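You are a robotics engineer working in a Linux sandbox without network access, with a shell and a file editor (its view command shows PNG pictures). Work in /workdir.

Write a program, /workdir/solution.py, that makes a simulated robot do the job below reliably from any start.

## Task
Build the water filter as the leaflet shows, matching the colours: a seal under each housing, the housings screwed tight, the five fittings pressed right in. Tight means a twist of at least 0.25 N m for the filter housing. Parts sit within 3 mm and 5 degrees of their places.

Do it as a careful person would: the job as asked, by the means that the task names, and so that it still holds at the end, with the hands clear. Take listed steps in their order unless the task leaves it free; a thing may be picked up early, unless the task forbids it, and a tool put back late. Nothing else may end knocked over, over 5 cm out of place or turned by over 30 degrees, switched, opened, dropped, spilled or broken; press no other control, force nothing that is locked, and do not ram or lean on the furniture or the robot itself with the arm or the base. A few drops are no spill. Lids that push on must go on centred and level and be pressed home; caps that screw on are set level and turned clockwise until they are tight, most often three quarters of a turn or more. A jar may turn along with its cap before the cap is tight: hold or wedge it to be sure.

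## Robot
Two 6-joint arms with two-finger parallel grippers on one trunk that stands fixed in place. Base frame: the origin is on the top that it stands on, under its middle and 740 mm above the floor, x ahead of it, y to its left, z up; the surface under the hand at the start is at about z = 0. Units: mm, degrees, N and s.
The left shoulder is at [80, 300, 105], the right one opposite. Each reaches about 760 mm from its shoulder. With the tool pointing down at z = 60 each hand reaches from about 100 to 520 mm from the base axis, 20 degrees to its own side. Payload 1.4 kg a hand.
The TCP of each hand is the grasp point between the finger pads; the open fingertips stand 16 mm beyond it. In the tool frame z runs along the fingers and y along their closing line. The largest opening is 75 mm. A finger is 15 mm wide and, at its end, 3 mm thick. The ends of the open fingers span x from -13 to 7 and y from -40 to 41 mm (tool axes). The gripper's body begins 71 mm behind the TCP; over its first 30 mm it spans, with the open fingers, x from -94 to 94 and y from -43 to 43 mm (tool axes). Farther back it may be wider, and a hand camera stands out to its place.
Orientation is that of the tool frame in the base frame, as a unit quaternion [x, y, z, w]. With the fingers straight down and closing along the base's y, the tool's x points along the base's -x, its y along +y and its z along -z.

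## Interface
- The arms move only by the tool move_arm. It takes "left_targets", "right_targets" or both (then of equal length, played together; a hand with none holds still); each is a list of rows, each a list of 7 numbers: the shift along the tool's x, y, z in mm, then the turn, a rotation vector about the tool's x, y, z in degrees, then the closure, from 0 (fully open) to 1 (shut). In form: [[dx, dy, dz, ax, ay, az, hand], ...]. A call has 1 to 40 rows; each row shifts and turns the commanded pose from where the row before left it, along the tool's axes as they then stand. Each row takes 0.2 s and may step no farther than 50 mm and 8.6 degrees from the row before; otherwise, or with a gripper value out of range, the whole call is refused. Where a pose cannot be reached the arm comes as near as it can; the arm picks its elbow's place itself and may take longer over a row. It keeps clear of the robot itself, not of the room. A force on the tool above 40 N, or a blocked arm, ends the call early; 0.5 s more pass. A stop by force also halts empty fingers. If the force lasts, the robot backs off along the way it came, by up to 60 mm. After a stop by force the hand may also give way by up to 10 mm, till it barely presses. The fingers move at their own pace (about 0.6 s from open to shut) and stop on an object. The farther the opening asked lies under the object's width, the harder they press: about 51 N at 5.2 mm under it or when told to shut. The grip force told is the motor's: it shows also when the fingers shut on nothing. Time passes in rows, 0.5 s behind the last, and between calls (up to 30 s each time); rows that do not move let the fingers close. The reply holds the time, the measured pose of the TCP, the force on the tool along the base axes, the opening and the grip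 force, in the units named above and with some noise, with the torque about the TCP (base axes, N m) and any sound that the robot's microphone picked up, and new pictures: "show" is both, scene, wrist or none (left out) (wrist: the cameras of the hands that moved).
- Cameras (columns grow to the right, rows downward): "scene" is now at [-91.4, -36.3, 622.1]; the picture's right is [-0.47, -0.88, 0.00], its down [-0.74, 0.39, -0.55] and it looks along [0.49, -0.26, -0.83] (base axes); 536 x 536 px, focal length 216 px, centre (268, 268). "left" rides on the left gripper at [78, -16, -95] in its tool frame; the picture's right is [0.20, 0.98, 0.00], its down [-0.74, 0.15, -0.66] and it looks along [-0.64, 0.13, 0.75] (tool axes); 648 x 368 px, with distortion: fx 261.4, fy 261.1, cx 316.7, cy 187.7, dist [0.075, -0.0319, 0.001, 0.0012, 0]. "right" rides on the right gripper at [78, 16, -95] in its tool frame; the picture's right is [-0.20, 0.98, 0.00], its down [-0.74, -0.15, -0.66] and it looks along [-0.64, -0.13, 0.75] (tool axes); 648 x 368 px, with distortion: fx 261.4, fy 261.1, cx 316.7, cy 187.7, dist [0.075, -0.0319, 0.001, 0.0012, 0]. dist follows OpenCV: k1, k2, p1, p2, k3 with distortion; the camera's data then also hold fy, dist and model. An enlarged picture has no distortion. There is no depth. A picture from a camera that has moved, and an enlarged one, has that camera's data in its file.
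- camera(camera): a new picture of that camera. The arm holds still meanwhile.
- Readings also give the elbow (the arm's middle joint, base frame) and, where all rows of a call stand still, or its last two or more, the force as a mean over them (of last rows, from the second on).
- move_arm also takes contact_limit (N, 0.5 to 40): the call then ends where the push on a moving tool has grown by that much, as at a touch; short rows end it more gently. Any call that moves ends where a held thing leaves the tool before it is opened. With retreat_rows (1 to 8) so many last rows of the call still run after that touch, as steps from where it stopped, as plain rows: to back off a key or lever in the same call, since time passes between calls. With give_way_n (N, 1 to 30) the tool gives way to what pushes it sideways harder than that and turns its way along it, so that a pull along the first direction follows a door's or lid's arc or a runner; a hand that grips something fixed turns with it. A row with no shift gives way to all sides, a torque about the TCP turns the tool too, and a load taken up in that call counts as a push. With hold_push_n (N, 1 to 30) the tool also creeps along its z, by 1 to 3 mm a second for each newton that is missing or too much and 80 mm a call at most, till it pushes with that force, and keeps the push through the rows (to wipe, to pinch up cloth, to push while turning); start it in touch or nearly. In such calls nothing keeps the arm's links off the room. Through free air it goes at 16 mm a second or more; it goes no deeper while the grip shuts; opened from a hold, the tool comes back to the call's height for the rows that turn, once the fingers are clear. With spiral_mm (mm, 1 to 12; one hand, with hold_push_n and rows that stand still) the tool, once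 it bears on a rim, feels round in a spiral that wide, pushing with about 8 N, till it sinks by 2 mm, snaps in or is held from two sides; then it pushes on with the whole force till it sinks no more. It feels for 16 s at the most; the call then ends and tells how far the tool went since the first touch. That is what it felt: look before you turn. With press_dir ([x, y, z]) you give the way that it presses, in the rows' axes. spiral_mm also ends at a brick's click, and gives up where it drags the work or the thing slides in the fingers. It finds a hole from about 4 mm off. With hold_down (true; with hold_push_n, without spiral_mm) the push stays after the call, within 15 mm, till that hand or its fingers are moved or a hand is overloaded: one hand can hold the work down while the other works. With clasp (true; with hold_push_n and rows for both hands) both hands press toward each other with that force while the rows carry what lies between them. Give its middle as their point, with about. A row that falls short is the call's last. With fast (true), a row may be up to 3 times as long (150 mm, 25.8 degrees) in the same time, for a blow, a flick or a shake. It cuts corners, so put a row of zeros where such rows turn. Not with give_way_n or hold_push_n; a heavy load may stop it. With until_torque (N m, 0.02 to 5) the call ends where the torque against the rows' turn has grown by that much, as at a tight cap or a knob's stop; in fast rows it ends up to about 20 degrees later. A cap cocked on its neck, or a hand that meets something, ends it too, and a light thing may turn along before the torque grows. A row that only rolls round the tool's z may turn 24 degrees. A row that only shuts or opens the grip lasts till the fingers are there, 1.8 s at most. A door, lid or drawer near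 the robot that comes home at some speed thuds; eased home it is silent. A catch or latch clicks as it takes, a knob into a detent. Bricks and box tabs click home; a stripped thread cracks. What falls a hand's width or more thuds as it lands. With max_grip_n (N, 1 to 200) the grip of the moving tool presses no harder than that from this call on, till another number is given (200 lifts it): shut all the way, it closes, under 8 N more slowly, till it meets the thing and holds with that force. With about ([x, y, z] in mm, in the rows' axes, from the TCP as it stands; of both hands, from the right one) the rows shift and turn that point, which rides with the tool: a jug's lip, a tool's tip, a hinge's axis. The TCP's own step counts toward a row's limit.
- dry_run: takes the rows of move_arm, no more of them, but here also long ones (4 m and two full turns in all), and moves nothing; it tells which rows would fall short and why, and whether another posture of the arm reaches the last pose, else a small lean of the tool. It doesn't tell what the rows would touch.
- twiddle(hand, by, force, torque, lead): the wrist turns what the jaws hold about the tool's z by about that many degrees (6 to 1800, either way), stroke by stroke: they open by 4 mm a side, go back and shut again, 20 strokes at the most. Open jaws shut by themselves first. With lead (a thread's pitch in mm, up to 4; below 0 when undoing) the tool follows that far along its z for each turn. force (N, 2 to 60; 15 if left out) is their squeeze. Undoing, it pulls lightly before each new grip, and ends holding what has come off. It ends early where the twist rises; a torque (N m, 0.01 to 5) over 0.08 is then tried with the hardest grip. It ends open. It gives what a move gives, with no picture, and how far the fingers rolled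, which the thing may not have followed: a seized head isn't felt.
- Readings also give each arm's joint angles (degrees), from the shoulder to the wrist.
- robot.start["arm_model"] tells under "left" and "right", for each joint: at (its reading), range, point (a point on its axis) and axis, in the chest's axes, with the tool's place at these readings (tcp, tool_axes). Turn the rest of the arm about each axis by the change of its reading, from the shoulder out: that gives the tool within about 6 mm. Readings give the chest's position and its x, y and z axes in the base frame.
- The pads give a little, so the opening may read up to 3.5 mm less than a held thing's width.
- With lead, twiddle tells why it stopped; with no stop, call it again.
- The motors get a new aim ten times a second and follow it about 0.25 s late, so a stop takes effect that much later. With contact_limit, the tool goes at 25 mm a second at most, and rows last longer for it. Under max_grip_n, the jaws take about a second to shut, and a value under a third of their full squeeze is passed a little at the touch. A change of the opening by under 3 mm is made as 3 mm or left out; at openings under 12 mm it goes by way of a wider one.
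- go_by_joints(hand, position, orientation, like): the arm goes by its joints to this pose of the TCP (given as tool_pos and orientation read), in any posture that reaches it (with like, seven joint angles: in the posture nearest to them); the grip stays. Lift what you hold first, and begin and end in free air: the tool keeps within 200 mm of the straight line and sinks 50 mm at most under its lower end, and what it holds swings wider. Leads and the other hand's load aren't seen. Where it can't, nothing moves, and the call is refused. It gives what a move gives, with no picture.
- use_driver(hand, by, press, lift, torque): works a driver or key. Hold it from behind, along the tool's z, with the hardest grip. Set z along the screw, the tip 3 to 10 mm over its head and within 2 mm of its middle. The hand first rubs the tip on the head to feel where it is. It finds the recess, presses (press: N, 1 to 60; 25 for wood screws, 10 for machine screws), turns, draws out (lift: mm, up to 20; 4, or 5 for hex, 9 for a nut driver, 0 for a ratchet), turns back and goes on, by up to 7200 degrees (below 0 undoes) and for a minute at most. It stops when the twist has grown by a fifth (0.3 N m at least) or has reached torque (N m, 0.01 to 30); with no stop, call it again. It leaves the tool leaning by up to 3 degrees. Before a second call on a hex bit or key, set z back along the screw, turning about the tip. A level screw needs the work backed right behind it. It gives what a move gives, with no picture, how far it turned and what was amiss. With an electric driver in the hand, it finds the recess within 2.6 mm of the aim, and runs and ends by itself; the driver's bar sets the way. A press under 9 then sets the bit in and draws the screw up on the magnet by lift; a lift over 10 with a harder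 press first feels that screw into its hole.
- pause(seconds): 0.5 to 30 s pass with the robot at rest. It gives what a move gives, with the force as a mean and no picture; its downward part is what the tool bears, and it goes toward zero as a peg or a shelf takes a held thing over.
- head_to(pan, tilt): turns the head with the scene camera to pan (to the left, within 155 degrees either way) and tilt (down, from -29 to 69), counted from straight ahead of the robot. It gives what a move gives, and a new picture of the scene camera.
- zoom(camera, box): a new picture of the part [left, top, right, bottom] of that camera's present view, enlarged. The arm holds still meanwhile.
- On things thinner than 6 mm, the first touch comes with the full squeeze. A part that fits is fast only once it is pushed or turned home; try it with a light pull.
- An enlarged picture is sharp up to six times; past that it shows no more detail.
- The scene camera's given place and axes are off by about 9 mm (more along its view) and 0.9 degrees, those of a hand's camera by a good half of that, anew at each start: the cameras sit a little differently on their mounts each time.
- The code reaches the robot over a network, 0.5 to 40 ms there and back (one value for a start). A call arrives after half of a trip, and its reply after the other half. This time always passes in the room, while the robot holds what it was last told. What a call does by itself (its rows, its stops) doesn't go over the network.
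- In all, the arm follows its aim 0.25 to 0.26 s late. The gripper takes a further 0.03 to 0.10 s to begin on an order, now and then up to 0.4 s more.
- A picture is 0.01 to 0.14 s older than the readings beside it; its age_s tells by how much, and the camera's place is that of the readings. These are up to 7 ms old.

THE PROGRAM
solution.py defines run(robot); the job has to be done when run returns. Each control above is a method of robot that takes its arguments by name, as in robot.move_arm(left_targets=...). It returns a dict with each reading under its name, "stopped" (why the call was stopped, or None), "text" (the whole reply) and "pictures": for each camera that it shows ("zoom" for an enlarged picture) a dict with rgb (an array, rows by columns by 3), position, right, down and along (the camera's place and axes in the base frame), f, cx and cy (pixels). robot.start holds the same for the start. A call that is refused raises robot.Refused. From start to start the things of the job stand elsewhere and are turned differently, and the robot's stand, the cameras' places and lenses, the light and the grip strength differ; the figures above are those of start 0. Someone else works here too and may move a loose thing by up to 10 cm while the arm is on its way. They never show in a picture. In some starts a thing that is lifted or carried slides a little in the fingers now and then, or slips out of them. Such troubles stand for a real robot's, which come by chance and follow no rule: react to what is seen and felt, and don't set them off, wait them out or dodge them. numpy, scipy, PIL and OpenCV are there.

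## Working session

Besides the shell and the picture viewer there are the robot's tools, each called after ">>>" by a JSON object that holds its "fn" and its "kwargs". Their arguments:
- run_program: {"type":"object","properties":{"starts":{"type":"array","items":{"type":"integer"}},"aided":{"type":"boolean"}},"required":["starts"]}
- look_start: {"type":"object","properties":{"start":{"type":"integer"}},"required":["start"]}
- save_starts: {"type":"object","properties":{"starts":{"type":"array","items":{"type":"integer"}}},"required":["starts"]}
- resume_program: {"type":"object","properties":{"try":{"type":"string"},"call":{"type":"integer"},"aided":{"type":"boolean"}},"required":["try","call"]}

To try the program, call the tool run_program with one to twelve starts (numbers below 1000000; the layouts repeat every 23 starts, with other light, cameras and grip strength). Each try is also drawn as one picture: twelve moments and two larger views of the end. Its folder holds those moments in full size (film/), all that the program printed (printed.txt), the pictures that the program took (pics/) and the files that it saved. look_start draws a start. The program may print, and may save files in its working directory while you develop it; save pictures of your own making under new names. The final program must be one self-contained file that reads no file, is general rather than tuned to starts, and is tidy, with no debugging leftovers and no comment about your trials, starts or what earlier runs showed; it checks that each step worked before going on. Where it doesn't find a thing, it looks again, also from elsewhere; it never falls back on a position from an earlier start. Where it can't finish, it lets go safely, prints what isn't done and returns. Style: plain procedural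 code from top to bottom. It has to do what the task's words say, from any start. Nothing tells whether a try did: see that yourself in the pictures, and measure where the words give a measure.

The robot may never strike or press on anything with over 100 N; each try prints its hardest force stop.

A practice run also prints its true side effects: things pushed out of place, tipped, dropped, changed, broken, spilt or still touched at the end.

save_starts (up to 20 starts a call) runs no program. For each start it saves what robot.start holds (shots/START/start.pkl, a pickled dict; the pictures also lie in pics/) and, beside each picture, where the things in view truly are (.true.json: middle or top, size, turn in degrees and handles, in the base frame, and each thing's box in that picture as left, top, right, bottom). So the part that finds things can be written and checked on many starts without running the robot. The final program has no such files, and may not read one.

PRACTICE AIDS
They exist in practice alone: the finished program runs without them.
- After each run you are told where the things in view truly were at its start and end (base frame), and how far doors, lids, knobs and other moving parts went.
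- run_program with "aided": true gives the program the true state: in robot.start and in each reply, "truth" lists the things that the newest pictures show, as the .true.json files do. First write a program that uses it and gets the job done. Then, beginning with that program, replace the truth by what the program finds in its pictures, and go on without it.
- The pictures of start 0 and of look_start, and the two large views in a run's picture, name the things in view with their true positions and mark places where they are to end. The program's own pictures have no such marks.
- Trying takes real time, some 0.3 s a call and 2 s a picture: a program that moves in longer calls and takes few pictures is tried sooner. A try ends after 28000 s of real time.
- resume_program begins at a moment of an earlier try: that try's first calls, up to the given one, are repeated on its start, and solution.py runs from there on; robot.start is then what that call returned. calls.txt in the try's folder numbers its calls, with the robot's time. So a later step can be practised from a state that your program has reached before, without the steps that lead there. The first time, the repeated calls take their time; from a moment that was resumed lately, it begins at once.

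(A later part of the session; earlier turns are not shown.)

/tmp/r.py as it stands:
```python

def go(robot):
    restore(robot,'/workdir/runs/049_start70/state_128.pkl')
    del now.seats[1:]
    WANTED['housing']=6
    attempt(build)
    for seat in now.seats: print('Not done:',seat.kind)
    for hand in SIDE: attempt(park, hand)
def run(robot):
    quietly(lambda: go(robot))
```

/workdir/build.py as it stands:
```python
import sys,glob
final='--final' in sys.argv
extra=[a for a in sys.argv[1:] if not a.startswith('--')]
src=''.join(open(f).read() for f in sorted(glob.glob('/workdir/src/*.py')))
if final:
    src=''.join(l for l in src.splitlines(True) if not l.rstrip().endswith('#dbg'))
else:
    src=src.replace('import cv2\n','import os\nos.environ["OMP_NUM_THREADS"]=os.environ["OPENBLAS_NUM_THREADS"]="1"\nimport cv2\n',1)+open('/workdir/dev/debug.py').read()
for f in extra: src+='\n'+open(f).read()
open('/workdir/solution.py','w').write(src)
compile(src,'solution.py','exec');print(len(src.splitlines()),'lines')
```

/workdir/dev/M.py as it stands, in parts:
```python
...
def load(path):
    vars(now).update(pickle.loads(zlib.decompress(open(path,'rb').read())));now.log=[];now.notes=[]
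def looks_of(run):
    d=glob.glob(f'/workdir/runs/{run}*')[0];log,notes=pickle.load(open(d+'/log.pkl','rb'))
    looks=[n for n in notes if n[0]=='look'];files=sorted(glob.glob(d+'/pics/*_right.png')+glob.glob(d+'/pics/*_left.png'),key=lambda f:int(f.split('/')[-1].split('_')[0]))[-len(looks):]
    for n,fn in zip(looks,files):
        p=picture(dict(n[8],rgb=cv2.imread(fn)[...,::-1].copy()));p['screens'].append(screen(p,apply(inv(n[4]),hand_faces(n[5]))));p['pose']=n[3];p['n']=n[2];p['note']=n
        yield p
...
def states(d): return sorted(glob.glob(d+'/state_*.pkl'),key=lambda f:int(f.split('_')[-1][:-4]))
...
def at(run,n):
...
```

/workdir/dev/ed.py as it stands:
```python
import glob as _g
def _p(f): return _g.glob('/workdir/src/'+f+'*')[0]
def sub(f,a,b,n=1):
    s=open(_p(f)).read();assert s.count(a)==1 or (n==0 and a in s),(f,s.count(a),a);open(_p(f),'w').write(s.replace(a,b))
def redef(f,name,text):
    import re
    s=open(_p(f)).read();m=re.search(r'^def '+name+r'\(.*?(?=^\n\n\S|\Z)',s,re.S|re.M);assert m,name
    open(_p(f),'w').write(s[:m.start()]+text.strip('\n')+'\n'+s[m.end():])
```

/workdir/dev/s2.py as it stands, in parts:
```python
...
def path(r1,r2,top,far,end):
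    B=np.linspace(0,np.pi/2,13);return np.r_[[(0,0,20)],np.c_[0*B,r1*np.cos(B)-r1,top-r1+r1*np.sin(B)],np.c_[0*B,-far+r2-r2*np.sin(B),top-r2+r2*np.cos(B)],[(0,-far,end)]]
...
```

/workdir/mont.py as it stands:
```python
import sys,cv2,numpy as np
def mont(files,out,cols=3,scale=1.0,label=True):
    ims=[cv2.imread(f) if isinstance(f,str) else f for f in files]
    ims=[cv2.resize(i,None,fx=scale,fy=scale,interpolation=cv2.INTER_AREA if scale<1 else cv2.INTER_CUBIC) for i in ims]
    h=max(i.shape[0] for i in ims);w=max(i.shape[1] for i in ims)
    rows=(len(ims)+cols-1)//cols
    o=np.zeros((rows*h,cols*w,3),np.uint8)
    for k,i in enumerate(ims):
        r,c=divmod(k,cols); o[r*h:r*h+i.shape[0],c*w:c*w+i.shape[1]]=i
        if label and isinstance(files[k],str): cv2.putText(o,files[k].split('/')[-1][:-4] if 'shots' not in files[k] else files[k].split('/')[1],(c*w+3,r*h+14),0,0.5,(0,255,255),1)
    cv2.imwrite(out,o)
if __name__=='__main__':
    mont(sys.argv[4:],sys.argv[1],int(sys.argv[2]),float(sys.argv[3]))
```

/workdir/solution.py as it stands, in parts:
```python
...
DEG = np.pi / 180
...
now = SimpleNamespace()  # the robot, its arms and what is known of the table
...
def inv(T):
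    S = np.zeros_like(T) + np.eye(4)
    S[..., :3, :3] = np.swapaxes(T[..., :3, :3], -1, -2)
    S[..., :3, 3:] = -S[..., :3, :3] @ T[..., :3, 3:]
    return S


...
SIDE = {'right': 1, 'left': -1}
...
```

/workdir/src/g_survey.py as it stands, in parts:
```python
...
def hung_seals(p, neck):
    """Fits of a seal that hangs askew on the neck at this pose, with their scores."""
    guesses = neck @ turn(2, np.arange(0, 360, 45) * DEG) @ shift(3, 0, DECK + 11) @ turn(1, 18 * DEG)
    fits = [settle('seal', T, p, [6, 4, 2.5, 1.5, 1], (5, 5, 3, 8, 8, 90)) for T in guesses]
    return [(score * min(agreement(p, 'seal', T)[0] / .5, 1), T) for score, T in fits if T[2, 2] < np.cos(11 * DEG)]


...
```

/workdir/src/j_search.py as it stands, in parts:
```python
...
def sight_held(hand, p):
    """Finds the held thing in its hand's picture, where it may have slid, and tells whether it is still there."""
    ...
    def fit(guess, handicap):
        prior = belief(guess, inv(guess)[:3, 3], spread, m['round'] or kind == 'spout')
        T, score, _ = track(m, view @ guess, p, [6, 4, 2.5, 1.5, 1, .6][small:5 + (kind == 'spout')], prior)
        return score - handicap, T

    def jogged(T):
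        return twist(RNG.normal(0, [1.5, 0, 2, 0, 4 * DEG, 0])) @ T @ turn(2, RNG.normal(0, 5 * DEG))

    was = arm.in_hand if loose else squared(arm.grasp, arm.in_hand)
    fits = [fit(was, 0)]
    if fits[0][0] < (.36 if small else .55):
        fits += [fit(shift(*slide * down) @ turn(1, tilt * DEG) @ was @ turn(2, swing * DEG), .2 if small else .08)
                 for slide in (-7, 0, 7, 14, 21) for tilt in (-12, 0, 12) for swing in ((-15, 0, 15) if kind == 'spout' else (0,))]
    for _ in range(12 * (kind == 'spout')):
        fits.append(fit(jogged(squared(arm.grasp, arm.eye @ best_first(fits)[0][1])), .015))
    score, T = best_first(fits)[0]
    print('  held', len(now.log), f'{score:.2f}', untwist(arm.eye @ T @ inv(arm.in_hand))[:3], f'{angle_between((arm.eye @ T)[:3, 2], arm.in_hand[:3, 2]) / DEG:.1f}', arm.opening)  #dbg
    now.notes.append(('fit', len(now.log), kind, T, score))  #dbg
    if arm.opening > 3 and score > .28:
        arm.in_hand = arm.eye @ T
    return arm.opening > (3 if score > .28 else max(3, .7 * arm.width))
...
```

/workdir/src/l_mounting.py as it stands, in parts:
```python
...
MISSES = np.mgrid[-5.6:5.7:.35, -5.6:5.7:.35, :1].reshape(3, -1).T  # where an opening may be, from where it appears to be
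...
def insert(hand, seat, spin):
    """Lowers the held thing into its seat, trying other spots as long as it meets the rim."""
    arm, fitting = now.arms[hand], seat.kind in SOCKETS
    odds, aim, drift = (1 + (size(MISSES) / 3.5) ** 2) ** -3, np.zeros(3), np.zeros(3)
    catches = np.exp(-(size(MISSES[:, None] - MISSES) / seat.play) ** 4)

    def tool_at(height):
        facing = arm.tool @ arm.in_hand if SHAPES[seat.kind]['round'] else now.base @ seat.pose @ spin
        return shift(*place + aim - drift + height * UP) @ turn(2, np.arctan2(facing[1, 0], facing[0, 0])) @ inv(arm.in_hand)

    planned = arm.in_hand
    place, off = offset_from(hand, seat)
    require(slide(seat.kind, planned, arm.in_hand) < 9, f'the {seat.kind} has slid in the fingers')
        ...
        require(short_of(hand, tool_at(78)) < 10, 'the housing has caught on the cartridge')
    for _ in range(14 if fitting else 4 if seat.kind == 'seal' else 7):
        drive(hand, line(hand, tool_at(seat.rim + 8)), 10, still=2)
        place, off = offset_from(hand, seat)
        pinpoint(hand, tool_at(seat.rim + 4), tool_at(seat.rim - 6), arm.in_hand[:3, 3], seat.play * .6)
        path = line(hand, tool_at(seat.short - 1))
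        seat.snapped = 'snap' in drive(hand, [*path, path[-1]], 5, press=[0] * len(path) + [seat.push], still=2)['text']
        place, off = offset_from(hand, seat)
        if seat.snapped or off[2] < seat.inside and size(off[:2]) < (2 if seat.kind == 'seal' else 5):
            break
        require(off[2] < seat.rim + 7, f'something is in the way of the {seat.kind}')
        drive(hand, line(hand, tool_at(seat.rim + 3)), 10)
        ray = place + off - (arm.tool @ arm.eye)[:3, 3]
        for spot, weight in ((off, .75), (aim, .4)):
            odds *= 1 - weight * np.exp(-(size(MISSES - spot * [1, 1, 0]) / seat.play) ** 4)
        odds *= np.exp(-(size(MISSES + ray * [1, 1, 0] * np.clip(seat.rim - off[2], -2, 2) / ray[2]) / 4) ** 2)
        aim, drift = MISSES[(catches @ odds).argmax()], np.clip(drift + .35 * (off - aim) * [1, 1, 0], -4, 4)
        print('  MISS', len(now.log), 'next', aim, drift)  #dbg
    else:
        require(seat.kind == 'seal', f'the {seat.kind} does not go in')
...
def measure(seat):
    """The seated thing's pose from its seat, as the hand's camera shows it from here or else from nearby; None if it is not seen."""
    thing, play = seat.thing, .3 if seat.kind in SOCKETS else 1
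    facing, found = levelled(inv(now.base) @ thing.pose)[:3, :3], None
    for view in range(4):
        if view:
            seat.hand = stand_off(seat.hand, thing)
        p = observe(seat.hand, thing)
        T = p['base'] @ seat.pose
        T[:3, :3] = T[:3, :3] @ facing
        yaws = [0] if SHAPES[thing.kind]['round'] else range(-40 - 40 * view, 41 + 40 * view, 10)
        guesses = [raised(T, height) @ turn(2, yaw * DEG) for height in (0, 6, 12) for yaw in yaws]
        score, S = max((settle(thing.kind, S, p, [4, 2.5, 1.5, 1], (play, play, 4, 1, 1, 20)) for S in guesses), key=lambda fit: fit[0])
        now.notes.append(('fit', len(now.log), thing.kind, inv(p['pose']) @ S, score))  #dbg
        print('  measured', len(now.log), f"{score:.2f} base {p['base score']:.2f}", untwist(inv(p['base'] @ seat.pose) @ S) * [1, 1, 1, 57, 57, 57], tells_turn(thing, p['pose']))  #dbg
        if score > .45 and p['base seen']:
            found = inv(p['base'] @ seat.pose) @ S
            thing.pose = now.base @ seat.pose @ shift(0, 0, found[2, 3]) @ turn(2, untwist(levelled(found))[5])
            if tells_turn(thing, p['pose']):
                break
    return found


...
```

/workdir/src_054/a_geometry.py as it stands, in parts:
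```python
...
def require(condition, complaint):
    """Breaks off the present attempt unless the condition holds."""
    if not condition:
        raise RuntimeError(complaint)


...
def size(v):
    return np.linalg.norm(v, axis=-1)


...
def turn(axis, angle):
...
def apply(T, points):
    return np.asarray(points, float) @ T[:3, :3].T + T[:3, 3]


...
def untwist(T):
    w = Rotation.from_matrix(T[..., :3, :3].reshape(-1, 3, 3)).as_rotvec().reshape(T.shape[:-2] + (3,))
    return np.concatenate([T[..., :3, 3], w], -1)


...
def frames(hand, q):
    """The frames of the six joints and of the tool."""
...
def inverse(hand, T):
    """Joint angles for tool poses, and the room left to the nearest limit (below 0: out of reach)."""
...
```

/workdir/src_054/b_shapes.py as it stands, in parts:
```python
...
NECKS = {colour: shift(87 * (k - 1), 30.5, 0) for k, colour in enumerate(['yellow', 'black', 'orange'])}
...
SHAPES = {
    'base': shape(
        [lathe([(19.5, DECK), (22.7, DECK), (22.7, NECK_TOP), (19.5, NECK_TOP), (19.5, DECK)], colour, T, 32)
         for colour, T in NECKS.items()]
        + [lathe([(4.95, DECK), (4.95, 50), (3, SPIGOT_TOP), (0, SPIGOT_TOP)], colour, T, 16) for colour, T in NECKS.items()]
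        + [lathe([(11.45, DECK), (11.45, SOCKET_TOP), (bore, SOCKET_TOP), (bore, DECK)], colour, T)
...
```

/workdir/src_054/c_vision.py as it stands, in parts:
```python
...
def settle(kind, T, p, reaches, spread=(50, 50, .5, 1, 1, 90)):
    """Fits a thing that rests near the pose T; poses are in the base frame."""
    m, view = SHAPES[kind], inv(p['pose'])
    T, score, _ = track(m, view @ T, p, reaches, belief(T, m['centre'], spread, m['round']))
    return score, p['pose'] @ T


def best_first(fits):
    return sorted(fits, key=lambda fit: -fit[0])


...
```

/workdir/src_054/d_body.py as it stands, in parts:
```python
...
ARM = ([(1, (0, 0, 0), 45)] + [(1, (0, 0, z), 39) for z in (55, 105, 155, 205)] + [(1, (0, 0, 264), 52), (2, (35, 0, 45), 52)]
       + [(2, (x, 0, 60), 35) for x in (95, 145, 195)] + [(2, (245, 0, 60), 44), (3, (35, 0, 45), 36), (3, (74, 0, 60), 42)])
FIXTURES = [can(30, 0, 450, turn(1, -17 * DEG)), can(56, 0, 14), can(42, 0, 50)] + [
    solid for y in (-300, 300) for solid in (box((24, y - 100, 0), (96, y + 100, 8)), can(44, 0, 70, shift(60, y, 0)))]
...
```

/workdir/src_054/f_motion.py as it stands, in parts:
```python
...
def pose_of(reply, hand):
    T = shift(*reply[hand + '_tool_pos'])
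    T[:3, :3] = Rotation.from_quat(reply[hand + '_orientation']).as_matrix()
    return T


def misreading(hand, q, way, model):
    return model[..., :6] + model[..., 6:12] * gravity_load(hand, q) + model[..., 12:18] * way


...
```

View /tmp/a.png

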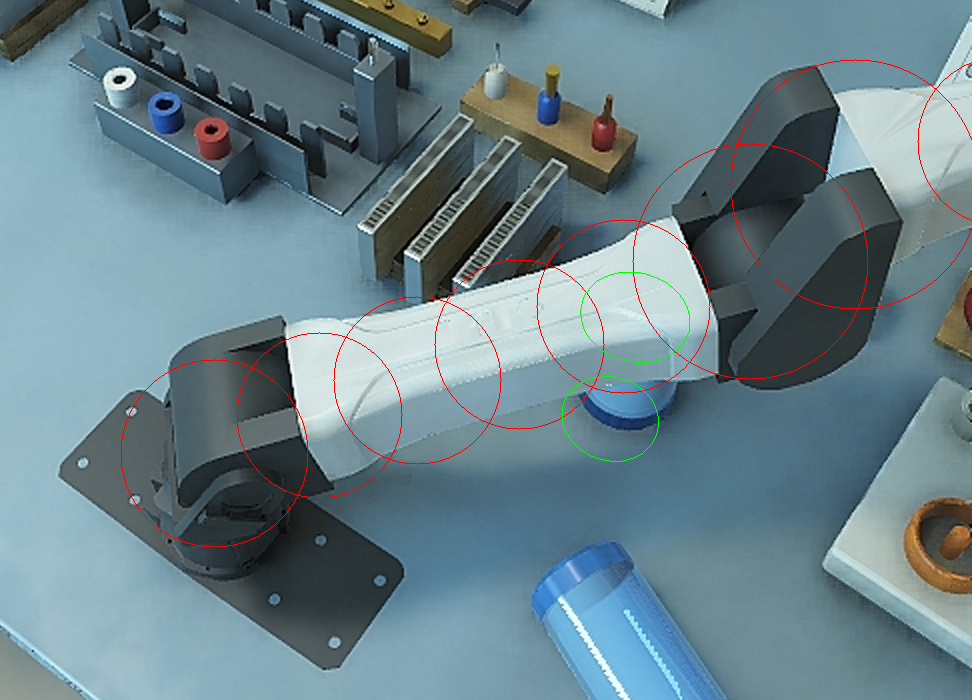

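```bash
cd /workdir && sed -n 1,60p dev/M.py; cat dev/debug.py | head -60
```

```text
import sys,zlib,traceback,glob,pickle,time,json;sys.path.insert(0,'/workdir')
for _f in sorted(glob.glob('/workdir/'+__import__('os').environ.get('SRC','src')+'/*.py')): exec(compile(open(_f).read(),_f,'exec'))
from mont import mont
np.set_printoptions(precision=2,suppress=True,linewidth=200)
def runlog(d): return pickle.load(open(d+'/log.pkl','rb'))
def runpic(d,L,i,cam):
    p=dict(L[i][2]['pictures'][cam]);f=f'{d}/pics/{i:03d}_{cam}.png';p['rgb']=cv2.imread(f)[...,::-1].copy();return p
def old_survey(d):
    L=runlog(d);sc=runpic(d,L,2,'scene');n=[i for i,l in enumerate(L) if l[0]=='camera'][0]
    big=cv2.resize(sc['rgb'],None,fx=4,fy=4,interpolation=cv2.INTER_CUBIC)
    for i in range(3,n):
        u,v=L[i][1]['box'][:2];t=runpic(d,L,i,'zoom')['rgb'];o=big[4*v:4*v+536,4*u:4*u+536];o[:]=np.clip(t*(o.mean((0,1))/t.mean((0,1))),0,255)
    b=np.array([L[i][1]['box'] for i in range(3,n)])*4;u,v=b[:,:2].min(0);U,V=b[:,2:].max(0)
    return dict(sc,rgb=big[v:V,u:U].copy(),f=sc['f']*4,cx=sc['cx']*4-u,cy=sc['cy']*4-v),L[n][2]['truth']
SURV=sorted(glob.glob('/workdir/runs/00[89]_start*'))
KIND={'filter base':'base','seal ring':'seal','sediment cartridge':'yellow','carbon cartridge':'black','resin cartridge':'orange','filter housing':'housing','inlet elbow':'elbow','pressure gauge':'gauge','drain bung':'bung','tap knob':'knob','swan spout':'spout'}
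def show(p,g=1.4): return np.clip(p['image'][...,::-1]*g,0,255).astype(np.uint8)
def paint(im,p,m,Tc,col=(0,255,255),z=1,screens=()):
    c=outline(m,Tc,p,600)
    for u in (pixel(p,apply(Tc,c['points']))+.5)*z-.5: cv2.circle(im,tuple(np.round(u).astype(int).tolist()),1 if z>1 else 0,col,-1)
def crop(p,m,Tc,n=260,screens=(),pad=1.4):
    uv=pixel(p,apply(Tc,m['faces'].reshape(-1,3)));w=min(np.ptp(uv,axis=0).max()*pad,700);c=(uv.min(0)+uv.max(0))/2;z=n/w
    A=np.array([[z,0,n/2-z*c[0]],[0,z,n/2-z*c[1]]]);im=cv2.warpAffine(show(p),A,(n,n),flags=cv2.INTER_CUBIC)
    for u in pixel(p,apply(Tc,outline(m,Tc,p,150)['points'])): cv2.circle(im,tuple(np.round(A@np.r_[u,1]).astype(int).tolist()),1,(0,255,255),-1)
    return im
PAL=np.array([(150,120,90),(255,255,255),(0,0,0),(0,0,220),(0,130,255),(0,230,230),(90,150,190),(0,170,0),(255,50,0),(255,200,120)],np.uint8)
def load(path):
    vars(now).update(pickle.loads(zlib.decompress(open(path,'rb').read())));now.log=[];now.notes=[]
def looks_of(run):
    d=glob.glob(f'/workdir/runs/{run}*')[0];log,notes=pickle.load(open(d+'/log.pkl','rb'))
    looks=[n for n in notes if n[0]=='look'];files=sorted(glob.glob(d+'/pics/*_right.png')+glob.glob(d+'/pics/*_left.png'),key=lambda f:int(f.split('/')[-1].split('_')[0]))[-len(looks):]
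    for n,fn in zip(looks,files):
        p=picture(dict(n[8],rgb=cv2.imread(fn)[...,::-1].copy()));p['screens'].append(screen(p,apply(inv(n[4]),hand_faces(n[5]))));p['pose']=n[3];p['n']=n[2];p['note']=n
        yield p
def sheet(ims,k):
    ims=list(ims);ims+=[ims[0]*0]*(-len(ims)%k);cv2.imwrite('/tmp/a.png',np.vstack([np.hstack(ims[i:i+k]) for i in range(0,len(ims),k)]))
def checkpoint(name=''): pass
def states(d): return sorted(glob.glob(d+'/state_*.pkl'),key=lambda f:int(f.split('_')[-1][:-4]))
def state_before(d,n):
    fs=states(d);ok=[f for f in fs if int(f.split('_')[-1][:-4])<=n];load(ok[-1] if ok else fs[0]);return (ok or fs)[-1 if ok else 0]
def at(run,n):
    d=glob.glob('/workdir/runs/'+run+'*')[0];f=state_before(d,n)
    log,notes=pickle.load(open(d+'/log.pkl','rb'))
    for l in log[max(0,n-40):n]:
        if l: take_readings(l[2])
    for t in now.things: vars(t).setdefault('doubtful',False);vars(t).setdefault('relays',0)
    for a in now.arms.values(): vars(a).setdefault('width',a.opening)
    vars(now).setdefault('failures',[]);now.log=[None]*n
    return f
def prepared_n(run):
    d=glob.glob('/workdir/runs/'+run+'*')[0]
    return [int(l.split()[1]) for l in open(d+'/trace.txt') if l.startswith('==') and 'prepared' in l][0]
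def at_clean(run,n):
    """the state before call n, with the room map as it was when the job was prepared"""
    at(run,prepared_n(run));map_room(now.scene);keep={k:getattr(now,k) for k in ('fields','unseen','wall','scene')}
    f=at(run,n);vars(now).update(keep);now.failures=[]
    for t in now.things: t.trouble=dict.fromkeys(SIDE,0)
    return f
def last_fit(run,n,kind):
    d=glob.glob('/workdir/runs/'+run+'*')[0];log,notes=pickle.load(open(d+'/log.pkl','rb'))


import pickle, time, traceback, zlib
cv2.setNumThreads(1)
np.set_printoptions(precision=1, suppress=True, linewidth=200)


def angle_between(a, b):
    return np.arccos(np.clip((a * b).sum(-1), -1, 1))


def state():
    d = {k: v for k, v in vars(now).items() if k not in ('robot', 'log', 'notes')}
    if 'scene' in d:
        d['scene'] = {k: v for k, v in d['scene'].items() if k not in ('image', 'screens', 'known')}
    return zlib.compress(pickle.dumps(d), 1)


def checkpoint(name=''):
    n = len(now.log)
    open(f'state_{n}.pkl', 'wb').write(state())
    print('==', n, name, 'cpu %.0f' % time.process_time(), 't %.0f' % max([l[2].get('time_s', 0) for l in now.log if l] + [0]), flush=True)


def dump():
    pickle.dump((now.log, now.notes), open('log.pkl', 'wb'))


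def restore(robot, path):
    vars(now).update(pickle.loads(zlib.decompress(open(path, 'rb').read())))
    now.robot, now.notes = robot, []
    vars(now).setdefault('stale', False), vars(now).setdefault('tints', {}), vars(now).setdefault('failures', []), vars(now).setdefault('goal', ('right', np.eye(4)))
    [vars(t).setdefault('doubtful', t.kind == 'housing' and not t.seat and t.pose is not None) for t in now.things], [vars(a).setdefault('width', a.opening) for a in now.arms.values()]
    for seat in now.seats:
        vars(seat).update(vars(seat_for(seat.kind, seat.colour)), **{k: v for k, v in vars(seat).items() if k in ('thing', 'snapped', 'turned', 'hand', 'sits', 'tight')})
    now.log = [None] * int(path.split('_')[-1][:-4])
    take_readings(robot.start)


def quietly(job):
    """Sends the debug prints to trace.txt and shows only the setbacks."""
    import sys
    out, sys.stdout = sys.stdout, open('trace.txt', 'w', buffering=1)
    try:
        job()
    except BaseException:
        print('CRASH', ' | '.join(l.strip() for l in traceback.format_exc().splitlines() if not set(l) <= set(' ~^'))[-600:])
    finally:
        sys.stdout = out
        dump()
        lines = [l for l in open('trace.txt') if l.startswith(('Setback', 'Not done', 'CRASH'))]
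        print(''.join([l[9:] for l in lines if l.startswith('Setback')][:6] + [l for l in lines if l.startswith('Not')][:1] + [l for l in lines if l.startswith('CRASH')]), 'calls', len(now.log), 'cpu %.0f' % time.process_time())


if 'run' in globals():
    real_run = run

    def run(robot):
        quietly(lambda: real_run(robot))
```

```bash
cd /workdir && cat > dev/upper.py <<'E'
import sys; sys.path.insert(0,'/workdir/dev')
from M import *
best={}
for d in sorted(glob.glob('runs/05[34]_start*')+glob.glob('runs/04[58]_start*')):
    log,notes=pickle.load(open(d+'/log.pkl','rb'))
    fs=states(d); ns=[int(f.split('_')[-1][:-4]) for f in fs]
    if not fs: continue
    cur=None
    for n,l in enumerate(log):
        if not l or l[0]!='move_arm': continue
        k=max([i for i,m in enumerate(ns) if m<=n] or [0])
        if k!=cur:
            load(fs[k]); cur=k
            nxt=now.seats[0].kind if now.seats else None
            pts=np.concatenate([apply(t.pose,SHAPES[t.kind]['dots']) for t in now.things if t.pose is not None and (t.kind!=nxt or t.seat)]+[apply(now.base,SHAPES['base']['dots'])])
        for hand in SIDE:
            if hand+'_targets' in l[1]:
                q=inverse(hand,pose_of(l[2],hand))[0]
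                q=q+misreading(hand,q,0*q,now.arms[hand].model)
                if q[1]<40*DEG: continue
                P=apply(inv(frames(hand,q)[1]),pts)
                for z in range(80,341,40):
                    for y in (0,40):
                        s=(abs(P[:,2]-z)<20)&(abs(abs(P[:,1])-y)<20)
                        if s.any():
                            best.setdefault((z,y),{})
                            v=P[s,0].min()
                            if v<best[z,y].get(d[5:],(1e9,))[0]: best[z,y][d[5:]]=(round(v),n,round(q[1]/DEG),'leant' in l[2]['text'])
for k in sorted(best): print(k,sorted([(v,r) for r,v in best[k].items()])[:4])
E
python dev/upper.py
```

```text
(80, 0) [((78, 70, 49, False), '054_start75'), ((79, 515, 46, False), '053_start65'), ((83, 856, 46, False), '054_start77'), ((89, 59, 55, False), '048_start52')]
(80, 40) [((39, 981, 44, False), '053_start64'), ((57, 515, 46, False), '053_start65'), ((58, 212, 46, False), '045_start42'), ((63, 672, 42, False), '048_start52')]
(120, 0) [((63, 858, 46, False), '054_start77'), ((64, 1223, 51, False), '048_start54'), ((79, 515, 46, False), '053_start65'), ((79, 766, 52, False), '054_start80')]
(120, 40) [((34, 981, 44, False), '053_start64'), ((44, 766, 46, False), '053_start61'), ((47, 1137, 49, False), '053_start65'), ((48, 1222, 51, False), '048_start54')]
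(160, 0) [((64, 850, 51, False), '054_start75'), ((65, 1463, 52, False), '048_start48'), ((69, 59, 69, True), '054_start80'), ((72, 927, 58, False), '053_start63')]
(160, 40) [((22, 927, 58, False), '053_start63'), ((48, 849, 51, False), '054_start75'), ((48, 1464, 52, False), '048_start48'), ((60, 875, 43, False), '054_start84')]
(200, 0) [((67, 1463, 52, False), '048_start48'), ((68, 59, 69, True), '054_start80'), ((73, 850, 51, False), '054_start75'), ((78, 927, 58, False), '053_start63')]
(200, 40) [((46, 945, 68, False), '045_start43'), ((58, 657, 67, False), '048_start47'), ((61, 1464, 52, False), '048_start48'), ((69, 892, 63, False), '048_start58')]
(240, 0) [((77, 655, 64, False), '048_start47'), ((78, 892, 63, False), '048_start58'), ((80, 640, 64, False), '054_start72'), ((84, 541, 60, False), '054_start73')]
(240, 40) [((52, 945, 68, False), '045_start43'), ((57, 657, 67, False), '048_start47'), ((70, 905, 64, False), '054_start82'), ((71, 640, 64, False), '054_start72')]
(280, 0) [((76, 657, 67, False), '048_start47'), ((97, 638, 64, False), '054_start72'), ((97, 892, 63, False), '048_start58'), ((113, 529, 61, False), '053_start68')]
(280, 40) [((67, 905, 64, False), '054_start82'), ((75, 657, 67, False), '048_start47'), ((90, 638, 64, False), '054_start72'), ((95, 892, 63, False), '048_start58')]
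(320, 0) [((92, 657, 67, False), '048_start47'), ((113, 640, 64, False), '054_start72'), ((129, 529, 61, False), '053_start68'), ((143, 518, 59, False), '045_start38')]
(320, 40) [((81, 905, 64, False), '054_start82'), ((92, 657, 67, False), '048_start47'), ((113, 1080, 63, False), '048_start57'), ((114, 638, 64, False), '054_start72')]
```

```bash
cd /workdir && python - <<'E'
exec(open('/workdir/dev/ed.py').read())
sub('d', """(3, (35, 0, 45), 36), (3, (74, 0, 60), 42)])""", """(3, (35, 0, 45), 36), (3, (74, 0, 60), 42)]
       + [(1, (22, 0, z), 35) for z in (160, 205)])""")
sub('l', """        score, S = max((settle(thing.kind, S, p, [4, 2.5, 1.5, 1], (play, play, 4, 1, 1, 20)) for S in guesses), key=lambda fit: fit[0])
""", """        fits = [settle(thing.kind, S, p, [4, 2.5, 1.5, 1], (play, play, 4, 1, 1, 20)) for S in guesses]
        if thing.kind == 'seal':
            fits += [(score - .1, S) for score, S in hung_seals(p, p['base'] @ NECKS[seat.colour])]
        score, S = best_first(fits)[0]
""")
sub('l', """    odds, aim, drift = (1 + (size(MISSES) / 3.5) ** 2) ** -3, np.zeros(3), np.zeros(3)
""", """    odds, aim, drift, rims = (1 + (size(MISSES) / 3.5) ** 2) ** -3, np.zeros(3), np.zeros(3), []
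""")
sub('l', """        if seat.snapped or off[2] < seat.inside and size(off[:2]) < (2 if seat.kind == 'seal' else 5):
            break
        require(off[2] < seat.rim + 7, f'something is in the way of the {seat.kind}')
""", """        sunk = off[2] < seat.inside and not (fitting and rims and (place + off)[2] > np.median(rims) - 3.5)
        if seat.snapped or sunk and size(off[:2]) < (2 if seat.kind == 'seal' else 5):
            break
        require(off[2] < seat.rim + 7, f'something is in the way of the {seat.kind}')
        rims.append((place + off)[2])
""")
sub('j', """                 for slide in (-7, 0, 7, 14, 21) for tilt in (-12, 0, 12) for swing in ((-15, 0, 15) if kind == 'spout' else (0,))]""",
"""                 for slide in (-7, 0, 7, 14, 21) for tilt in (-12, 0, 12) for swing in ((-18, 0, 18) if kind in ('spout', 'knob') else (0,))]""")
E
grep -n "def best_first" -A4 src/*.py; grep -n "def belief" -A14 src/c_vision.py; grep -n "knob" src/b_shapes.py; grep -n "MISS\|off \|measured\|Setback\|held" runs/054_start74/trace.txt | awk '$3>835 && $3<900' | cut -c1-150 | head -50
```

```text
src/c_vision.py:185:def best_first(fits):
src/c_vision.py-186-    return sorted(fits, key=lambda fit: -fit[0])
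src/c_vision.py-187-
src/c_vision.py-188-
src/c_vision.py-189-def agreement(p, kind, T):
139:def belief(T, centre, spread, spins=False):
140-    """Information on a thing's own twist, from spreads (mm, degrees) along the axes that T is given in."""
141-    R = T[:3, :3]
142-    A = np.block([[R, R @ np.cross(np.eye(3), centre).T], [np.zeros((3, 3)), R]])
143-    A[:, 5] *= not spins
144-    A /= (np.array(spread) * [1, 1, 1, DEG, DEG, DEG])[:, None]
145-    return A.T @ A
146-
147-
148-def track(m, T, p, reaches, prior=np.zeros((6, 6)), believed=None):
149-    """Fits mesh m to the picture's edges, from pose T in the camera's frame; reaches are search widths in mm.
150-
151-    Returns the pose, the share of the outline that was found, and the information on the pose.
152-    """
153-    believed, score, info = T if believed is None else believed, 0., np.zeros((6, 6))
128:    [('elbow', 'blue', 5.05), ('gauge', 'black', 4.65), ('bung', 'red', 6.), ('knob', 'green', 3.75), ('spout', 'grey', 6.9)])}
182:    'knob': shape(
534:  held 845 0.19 [-0.1  0.5  1.2] 0.3 29.0
537:  held 847 0.21 [0.9 0.1 1.1] 0.0 29.0
538:  off 847 base 0.59 [ 0.4  0.3 -0. ] [-0.9 -0.2 29.7] [-0.2 -0.3] [-0.4  2.1 -0.2]
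539:  held 849 0.23 [0.9 0.4 1.2] 0.3 29.0
540:  off 849 base 0.55 [-0.1  0.4  0.2] [-0.5 -0.1 21.9] [0.6 0.2] [-0.4  1.2  0.8]
541:  held 855 0.20 [ 0.4 -0.1  0.8] 0.1 29.0
542:  off 855 base 0.51 [-1.6  0.2 -3.8] [ 0.6  1.3 17.3] [-0.4 -0.1] [-5.6  3.4 22.2]
543:  MISS 856 next [ 0.  -0.7  0. ] [0.2 0.4 0. ]
544:  held 858 0.22 [0.6 0.4 1. ] 0.1 29.0
545:  off 858 base 0.57 [-0.7 -0.1  0.2] [-0.1 -1.5 21.6] [-0.4  0.1] [-0.6  1.3 -1.5]
546:  held 861 0.22 [0.3 0.6 1.5] 0.1 29.0
547:  off 861 base 0.54 [-1.4  0.6 -3.7] [ 1.8 -1.4 17.1] [-0.8  0.2] [-5.1  3.9 20.7]
548:  MISS 862 next [-0.7 -0.3  0. ] [0.9 0.2 0. ]
549:  held 864 0.25 [1.1 0.8 1.1] 0.2 29.0
550:  off 864 base 0.57 [-0.7 -0.3  0.1] [-1.4  1.4 21.3] [-0.2 -0.2] [ 0.7  0.  -1.4]
551:  held 870 0.23 [ 0.4 -0.1  1. ] 0.1 28.8
552:  off 870 base 0.47 [-1.2 -0.9 -3.6] [-1.7  0.6 16.7] [-0.6  0.5] [-5.   5.6 22.8]
553:  MISS 871 next [ 0.3 -0.7  0. ] [0.5 0.5 0. ]
554:  held 873 0.22 [0.7 0.9 1.1] 0.1 29.0
555:  off 873 base 0.55 [-0.8 -0.2 -0. ] [-0.9 -2.6 19.1] [ 0. -0.] [-1.6  0.1 -1.4]
556:  held 877 0.25 [0.3 0.4 0.9] 0.3 29.0
557:  off 877 base 0.49 [-0.9 -0.   2.2] [-1.2 -0.3 10.4] [-0.2 -0.3] [-5.7  4.2 23.6]
562:  measured 885 0.14 base 0.77 [   0.     0.1   12.9    0.1    0.  -139.4] True
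563:  measured 887 0.15 base 0.86 [  -0.     0.     0.3   -0.1    0.  -154.9] True
564:  measured 889 0.13 base 0.81 [   0.     0.    -0.3    0.     0.1 -151.2] True
565:  measured 891 0.14 base 0.87 [   0.    -0.     4.7    0.1    0.1 -156.1] True
```

```bash
cd /workdir && cat > dev/t1.py <<'E'
import sys; sys.path.insert(0,'/workdir/dev')
from M import *
run='054_start74'
for p in looks_of(run):
    if p['n'] in (845,847,849,855):
        at(run,p['n']); note=p['note']; hand=note[1]; arm=now.arms[hand]
        arm.held=[t for t in now.things if t.kind=='knob'][0]; arm.in_hand=note[7]; arm.eye=note[4]; arm.opening=note[5]
        print(p['n'], sight_held(hand,p), untwist(inv(note[7])@arm.in_hand)*[1,1,1,57,57,57])
E
python dev/t1.py; python dev/zoomfit.py 60 054_start74:847,855
```

```text
  held 845 0.22 [ 2.7  -1.99  1.08] 12.0 29.0
845 True [0. 0. 0. 0. 0. 0.]
  held 847 0.36 [2.42 2.09 1.43] 0.7 29.0
847 True [-2.3   0.59 -0.53  0.68 -0.1  29.14]
  held 849 0.33 [2.31 2.17 1.5 ] 0.5 29.0
849 True [-2.02  0.49 -0.64  0.35 -0.32 29.23]
  held 855 0.27 [2.31 2.1  1.43] 0.3 29.0
855 True [0. 0. 0. 0. 0. 0.]
```

View /tmp/a.png

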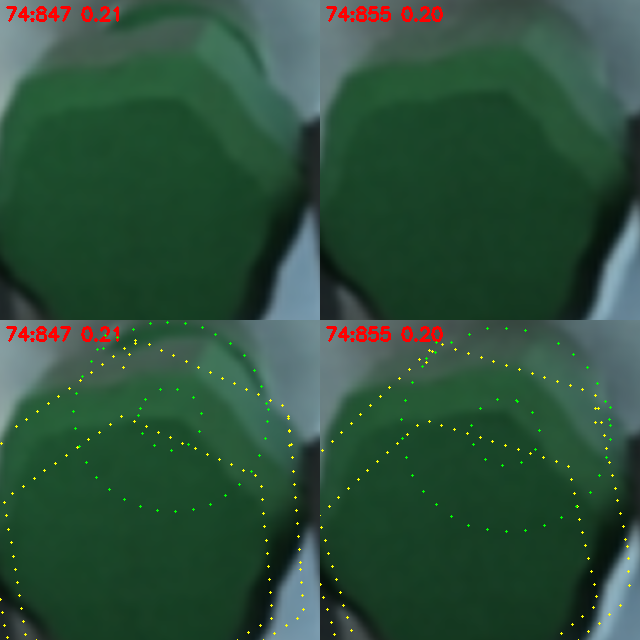

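```bash
cd /workdir && python - <<'E'
exec(open('/workdir/dev/ed.py').read())
sub('j', """((-18, 0, 18) if kind in ('spout', 'knob') else (0,))]""", """((-15, 0, 15) if kind == 'spout' else (0,))]""")
sub('j', """    fits = [fit(was, 0)]
""", """    fits = best_first([fit(was @ turn(2, spin * DEG), spin / 1000) for spin in ((0, 20, 40) if kind == 'knob' else (0,))])
""")
E
python dev/t1.py; cat dev/resume.py; grep -n "" runs/054_start78/trace.txt | sed -n '48,175p' | cut -c1-140 | grep -v "held \|  at \|review"
```

```text
  held 845 0.39 [2.52 2.17 1.48] 0.5 29.0
845 True [-2.41  0.43 -0.53  0.48  0.02 30.56]
  held 847 0.51 [2.44 2.08 1.38] 0.7 29.0
847 True [-2.28  0.58 -0.48  0.65 -0.13 28.96]
  held 849 0.52 [2.32 2.18 1.47] 0.6 29.0
849 True [-2.02  0.56 -0.61  0.44 -0.35 29.31]
  held 855 0.48 [2.31 2.1  1.4 ] 0.3 29.0
855 True [-2.    0.25 -0.54  0.17 -0.24 29.66]
# usage: resume.py RUNFOLDER CALL [step] : builds a solution.py that goes on from a checkpoint
import sys,os,glob
d=glob.glob('/workdir/runs/'+sys.argv[1]+'*')[0] if not os.path.isdir('/workdir/runs/'+sys.argv[1]) else '/workdir/runs/'+sys.argv[1]
n=sys.argv[2];count=int(sys.argv[3]) if len(sys.argv)>3 else 99
open('/tmp/r.py','w').write(f'''
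def go(robot):
    restore(robot,'{d}/state_{n}.pkl')
    del now.seats[{count}:]
    {sys.argv[4] if len(sys.argv)>4 else 'pass'}
    attempt(build)
    for seat in now.seats: print('Not done:',seat.kind)
    for hand in SIDE: attempt(park, hand)
def run(robot):
    quietly(lambda: go(robot))
''')
os.system('cd /workdir && python build.py /tmp/r.py')
print(os.path.basename(d),n)
48:STOP 63  [2.4 0.6 0.2] [ 24.5  35.3 -18.9  69.8  -0.6  10.4] [ 0.1 -0.6 -0.6  0.6  0.7  0.1]
52:Setback: the seal has slipped out
54:  found 74 seal 0.73 [ 418.5 -160.6   18.3] [0. 0. 1.]
55:PLAN 74 seal -0.0 right [ 420.  -250.1   18.4]   [-0.  0. -1.] [  0. -26.  18.] [  0   0 -28]
56:  seen 77 seal 0.87 1.00 [ 419.4 -251.2   20.3] [-0.6 -1.2  1.8] [-0.  0.  1.] 1.8
58:  grip 81 5.2 4.7 [ 1.5 -2.1 -0.3] [-2.1 -1.1  7.5]
60:SEAT 83 seal 0.2 240
62:STOP 84  [-0.5  0.1  0.8] [ 48.    7.9  17.8  61.2  -1.1 -98. ] [ 16.7   6.6  17.3  -0.5  -2.1 -72.1]
66:Setback: the seal has slipped out
68:  found 95 seal 0.67 [ 378.8 -155.6   41.1] [-0.4 -0.   0.9]
69:PLAN 95 seal -0.0 right [ 378.8 -155.6   41.1]   [-0.  0. -1.] [  0. -26.  18.] [  0   0 -28]
70:  seen 98 seal 0.45 0.60 [ 389.7 -155.5   33.5] [11.   0.1 -7.7] [-0.4 -0.   0.9] -7.1
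71:  seen 100 seal 0.49 0.51 [ 389.1 -155.7   40.5] [10.4 -0.1 -0.6] [-0.3 -0.1  0.9] 0.9
73:  grip 106 0.0 4.7 [-2.8 -1.1  5.4] [-2.  -0.9  0.5]
74:Setback: the fingers missed the seal
76:PLAN 110 seal 0.6 right [421.7 -76.3  18.2]   [-0.  0. -1.] [  0. -26.  18.] [  0   0 -28]
77:  seen 112 seal 0.78 0.91 [420.8 -75.6  22.8] [-1.   0.6  4.6] [ 0. -0.  1.] 4.9
79:  grip 116 4.8 4.7 [-1.  -2.9 -0.8] [ 0.3 -1.4  6.8]
81:SEAT 118 seal 0.1 180
84:  off 120 base 0.77 [0.  1.5 2.1] [-1.4 -0.9 29.6] [-0.2 -0.9] [ 0.9 -0.5  0.9]
86:  off 122 base 0.76 [0.3 1.5 2.4] [-1.3  0.1 20.1] [-0.  -1.4] [-0.4 -2.1  0. ]
88:  off 125 base 0.79 [0.  1.6 1.9] [-0.5 -0.5 14.4] [2.3 1.4] [0.4 0.3 5.5]
89:  measured 128 0.85 base 0.86 [   1.7   -0.8    1.8   -0.2    0.1 -174.2] True
90:== 128 mounted seal cpu 61 t 276
91:== 128 done seal cpu 61 t 276
92:PLAN 129 seal 2.0 right [ 389.1 -155.7   39.6]   [-0.  0. -1.] [ 0. 26. 18.] [  0   0 -28]
93:  seen 133 seal 0.89 0.99 [ 396.8 -160.4   21.5] [  7.7  -4.7 -18.1] [-0.5 -0.   0.9] 5.7
94:PLAN 134 seal 0.5 right [ 418.5 -160.6   18.3]   [-0.  0. -1.] [ 0. 26. 18.] [  0   0 -28]
95:  seen 136 seal 0.84 0.96 [ 418.8 -159.5   19.2] [0.3 1.1 0.9] [-0. -0.  1.] 0.6
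97:  grip 141 4.8 4.7 [-0.4  0.2 -2.6] [0.2 1.4 9.4]
98:STOP 142  [ 0.4  1.3 -2.5] [ 25.6  34.3 -16.2  68.2  -0.7 -63.7] [-0.1 -0.5 -1.8  1.8  0.3 -0.2]
102:Setback: the seal has slipped out
104:  search 154 right ['seal'] [ 448.5 -194.2    9. ] 135 of 525
105:  search 156 right ['seal'] [319.1 141.1   8.1] 69 of 410
106:  search 158 left ['seal'] [499.6  66.1   8. ] 59 of 351
107:  search 162 right ['seal'] [ 304.7 -320.7    8.1] 62 of 302
108:  search 165 right ['seal'] [ 142.4 -350.9    8. ] 40 of 249
109:PLAN 167 seal 2.0 right [ 396.8 -160.4   15.8]   [-0.  0. -1.] [  0. -26.  18.] [  0   0 -28]
110:  seen 170 seal 0.81 0.99 [ 396.9 -159.7   20.4] [0.1 0.7 4.6] [-0.6  0.1  0.8] 2.4
112:  grip 175 5.5 4.7 [ 0.9 -1.5  3.5] [-1.1  0.9  0.8]
114:SEAT 177 seal 1.0 15
117:  off 179 base 0.76 [ 0.8 -0.4  1.4] [ 0.4 -0.4 29.4] [ 0.1 -0. ] [2.7 1.  1.5]
119:  off 181 base 0.79 [ 0.4 -0.5  0.7] [ 2.2 -0.2 25.5] [-0.5 -0.1] [2.2 0.2 0.7]
121:  off 184 base 0.78 [ 0.5 -0.5  0. ] [-0.1  0.8 19.9] [-0.  -0.6] [0.2 1.4 9.2]
122:  MISS 185 next [ 0.7 -0.3  0. ] [-0.   0.3  0. ]
124:  off 187 base 0.78 [ 0.5 -0.8  0.7] [ 0.4  0.9 21.1] [ 0.2 -0.4] [-2.7 -1.  -1.3]
126:  off 190 base 0.77 [ 0.5 -0.4  0.2] [ 1.  -0.6 19.8] [-0.1 -0.2] [ 2.9 -0.5  9.4]
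127:  MISS 191 next [0.3 2.1 0. ] [0.1 0.2 0. ]
129:  off 193 base 0.77 [ 0.4 -0.5  0.8] [-0.8  1.5 20.3] [-0.  0.] [-2.3 -2.1 -0.8]
131:  off 196 base 0.77 [ 0.5 -0.5  0.4] [-0.4  2.3 19.7] [ 0.2 -0.2] [ 0.9 -0.9  9.6]
132:  MISS 197 next [1.8 1.4 0. ] [-0.2  0.2  0. ]
134:  off 199 base 0.77 [ 0.3 -1.1  0.2] [ 1.4  1.5 20.9] [ 0.3 -0.3] [-4.  -1.  -1.3]
136:  off 202 base 0.74 [ 0.3 -0.7  0.2] [ 3.3  0.7 15.2] [4.7 1.2] [0.  1.4 2.1]
137:  MISS 203 next [-1.4  0.3  0. ] [ 0.4 -0.   0. ]
138:  measured 206 0.43 base 0.76 [-0.4  1.8  2.4  0.1 -0.  12.7] True
139:  measured 208 0.22 base 0.78 [-0.6  0.6  2.5  0.1  0.   8. ] True
140:  measured 210 0.20 base 0.78 [-0.   0.1  8.1 -0.1 -0.   8.2] True
141:  measured 212 0.27 base 0.82 [ 0.3 -0.1  7.   0.  -0.   7.6] True
142:  seen 213 seal 0.86 0.84 [ 420.4 -161.2   19. ] [100.6   0.9 -29.6] [ 0.1 -0.   1. ] -1.1
143:Setback: the seal does not sit right
145:PLAN 214 seal 2.0 right [ 420.4 -161.2   20.1]   [-0.  0. -1.] [ 0. 26. 18.] [  0   0 -28]
146:  seen 216 seal 0.96 0.99 [ 417.2 -160.5   22.1] [-3.2  0.7  2. ] [-0. -0.  1.] 3.1
148:  grip 220 5.2 4.7 [-0.9  0.9 -0.1] [ 0.5 -0.1  7. ]
150:SEAT 222 seal 0.0 105
153:  off 224 base 0.80 [ 0.3 -0.5  0.8] [-0.4 -0.5 31.3] [0.9 0.7] [-0.3  1.2 -0.5]
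155:  off 226 base 0.75 [0.4 0.3 0.8] [-1.8 -2.2 23.5] [ 1.4 -0.2] [2.1 0.7 0.1]
157:  off 230 base 0.78 [-0.2  0.5  0.1] [ 0.7 -0.4 17.4] [ 0.1 -0.7] [0.6 0.8 6.3]
158:  measured 233 0.80 base 0.79 [  0.2  -0.5   6.8   0.3  -0.1 111.4] True
159:  seen 234 seal 0.92 0.96 [ 314.7 -163.5   40.8] [-1.6 -0.6  1.5] [ 0. -0.  1.] 1.3
160:Setback: the seal does not sit right
162:PLAN 236 seal 4.3 right [ 314.7 -163.5   39.5]   [-0.  0. -1.] [ 0. 26. 18.] [  0   0 -28]
163:  seen 238 seal 0.80 0.86 [ 317.5 -163.1   39.7] [2.8 0.4 0.2] [ 0.  -0.1  1. ] -1.9
165:  grip 242 12.6 4.7 [-0.   4.3  5.2] [-0.7 -1.1  4.3]
166:Setback: the fingers missed the seal
168:PLAN 246 seal 5.3 right [ 317.5 -163.1   41.6]   [-0.  0. -1.] [  0. -26.  18.] [  0   0 -28]
169:  seen 248 seal 0.84 0.95 [ 315.7 -162.3   41.3] [-1.8  0.8 -0.3] [ 0. -0.  1.] 1.7
171:  grip 252 11.1 4.7 [ 2.1 -4.4  4.5] [-0.5 -0.8  5.6]
173:  seen 255 seal 0.81 0.96 [ 315.3 -162.9   40.6] [-0.4 -0.6  1.1] [-0. -0.  1.] 1.1
174:Setback: the seal did not come along
```

```bash
cd /workdir && python dev/resume.py 054_start78 177 2
```

```text
2537 lines
054_start78 177
```

>>> {"fn": "resume_program", "kwargs": {"try": "054_start78", "call": 177}}

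```text
start 78: the program ran to its end; ended at 493 s after 36 calls; force stops 0; side effects: none; picture: runs/056_start78/film.png
truly, at the start (base frame, mm): filter base middle [293.0, -165.0, 27.0], turned -90.0 degrees; seal ring middle [426.0, -78.0, 19.0], turned 90.0 degrees; sediment cartridge middle [502.0, 168.0, 48.0], turned 16.0 degrees; seal ring middle [426.0, -165.0, 19.0], turned 90.0 degrees; carbon cartridge middle [478.0, 18.0, 48.0], turned -82.0 degrees; seal ring middle [426.0, -252.0, 19.0], turned 90.0 degrees; resin cartridge middle [135.0, -63.0, 48.0], turned 61.0 degrees; filter housing middle [246.0, 99.0, 28.0], turned 23.0 degrees; filter housing middle [412.0, 10.0, 28.0], turned 90.0 degrees; filter housing middle [428.0, 109.0, 53.0], turned 100.0 degrees; inlet elbow middle [207.0, -339.0, 8.0], turned -61.0 degrees; pressure gauge middle [493.0, -314.0, 19.0], turned -64.0 degrees; drain bung middle [514.0, -150.0, 11.0], turned -80.0 degrees; tap knob middle [505.0, -236.0, 15.0], turned 68.0 degrees; swan spout middle [276.0, -427.0, 75.0], turned -99.0 degrees; spark plug middle [398.0, 292.0, 38.0], turned 90.0 degrees
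truly, at the end (base frame, mm): filter base middle [293.0, -165.0, 27.0], turned -90.0 degrees; seal ring middle [323.0, -79.0, 33.0], turned -126.0 degrees; sediment cartridge middle [502.0, 168.0, 48.0], turned 16.0 degrees; seal ring middle [323.0, -251.0, 33.0], turned -17.0 degrees; carbon cartridge middle [478.0, 18.0, 48.0], turned -82.0 degrees; seal ring middle [323.0, -164.0, 33.0], turned -141.0 degrees; resin cartridge middle [135.0, -63.0, 48.0], turned 61.0 degrees; filter housing middle [246.0, 99.0, 28.0], turned 23.0 degrees; filter housing middle [412.0, 10.0, 28.0], turned 90.0 degrees; filter housing middle [428.0, 109.0, 53.0], turned 100.0 degrees; inlet elbow middle [207.0, -339.0, 8.0], turned -61.0 degrees; pressure gauge middle [493.0, -314.0, 19.0], turned -64.0 degrees; drain bung middle [514.0, -150.0, 11.0], turned -80.0 degrees; tap knob middle [505.0, -236.0, 15.0], turned 68.0 degrees; swan spout middle [276.0, -427.0, 75.0], turned -99.0 degrees
 calls 213 cpu 13
```

```bash
cd /workdir && sed -n 200,208p runs/054_start78/calls.txt; python dev/resume.py 054_start78 177 2 "arm=now.arms['right']; seat=now.seats[0]; t=arm.held; arm.held=None; t.pose=now.base@seat.pose; t.seat=seat; seat.thing=t; seat.hand='right'; arm.closure=1-arm.opening/75; resync('right')"
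```

```text
200 448.3 s move_arm
201 449.9 s move_arm
202 449.9 s camera
203 452.1 s move_arm
204 453.1 s move_arm
205 455.0 s move_arm
206 455.1 s camera
207 457.6 s move_arm
208 457.7 s camera
2537 lines
054_start78 177
```

>>> {"fn": "resume_program", "kwargs": {"try": "054_start78", "call": 205}}

```text
start 78: the program ran to its end; ended at 537 s after 50 calls; force stops 0; side effects: none; picture: runs/057_start78/film.png
truly, at the start (base frame, mm): filter base middle [293.0, -165.0, 27.0], turned -90.0 degrees; seal ring middle [426.0, -78.0, 19.0], turned 90.0 degrees; sediment cartridge middle [502.0, 168.0, 48.0], turned 16.0 degrees; seal ring middle [426.0, -165.0, 19.0], turned 90.0 degrees; carbon cartridge middle [478.0, 18.0, 48.0], turned -82.0 degrees; seal ring middle [426.0, -252.0, 19.0], turned 90.0 degrees; resin cartridge middle [135.0, -63.0, 48.0], turned 61.0 degrees; filter housing middle [246.0, 99.0, 28.0], turned 23.0 degrees; filter housing middle [412.0, 10.0, 28.0], turned 90.0 degrees; filter housing middle [428.0, 109.0, 53.0], turned 100.0 degrees; inlet elbow middle [207.0, -339.0, 8.0], turned -61.0 degrees; pressure gauge middle [493.0, -314.0, 19.0], turned -64.0 degrees; drain bung middle [514.0, -150.0, 11.0], turned -80.0 degrees; tap knob middle [505.0, -236.0, 15.0], turned 68.0 degrees; swan spout middle [276.0, -427.0, 75.0], turned -99.0 degrees; spark plug middle [398.0, 292.0, 38.0], turned 90.0 degrees
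truly, at the end (base frame, mm): filter base middle [293.0, -165.0, 27.0], turned -90.0 degrees; seal ring middle [323.0, -79.0, 33.0], turned -126.0 degrees; sediment cartridge middle [502.0, 168.0, 48.0], turned 16.0 degrees; seal ring middle [322.0, -252.0, 33.0], turned -173.0 degrees; carbon cartridge middle [478.0, 18.0, 48.0], turned -82.0 degrees; seal ring middle [322.0, -165.0, 33.0], turned -133.0 degrees; resin cartridge middle [135.0, -63.0, 48.0], turned 61.0 degrees; filter housing middle [246.0, 99.0, 28.0], turned 23.0 degrees; filter housing middle [412.0, 10.0, 28.0], turned 90.0 degrees; filter housing middle [428.0, 109.0, 53.0], turned 100.0 degrees; inlet elbow middle [207.0, -339.0, 8.0], turned -61.0 degrees; pressure gauge middle [493.0, -314.0, 19.0], turned -64.0 degrees; drain bung middle [514.0, -150.0, 11.0], turned -80.0 degrees; tap knob middle [505.0, -236.0, 15.0], turned 68.0 degrees; swan spout middle [276.0, -427.0, 75.0], turned -99.0 degrees
the seal does not sit right
the right arm was stopped in row 7 (right hand): the held thing left the tool
the seal has slipped out
the seal has dropped into its seat
 calls 227 cpu 13
```

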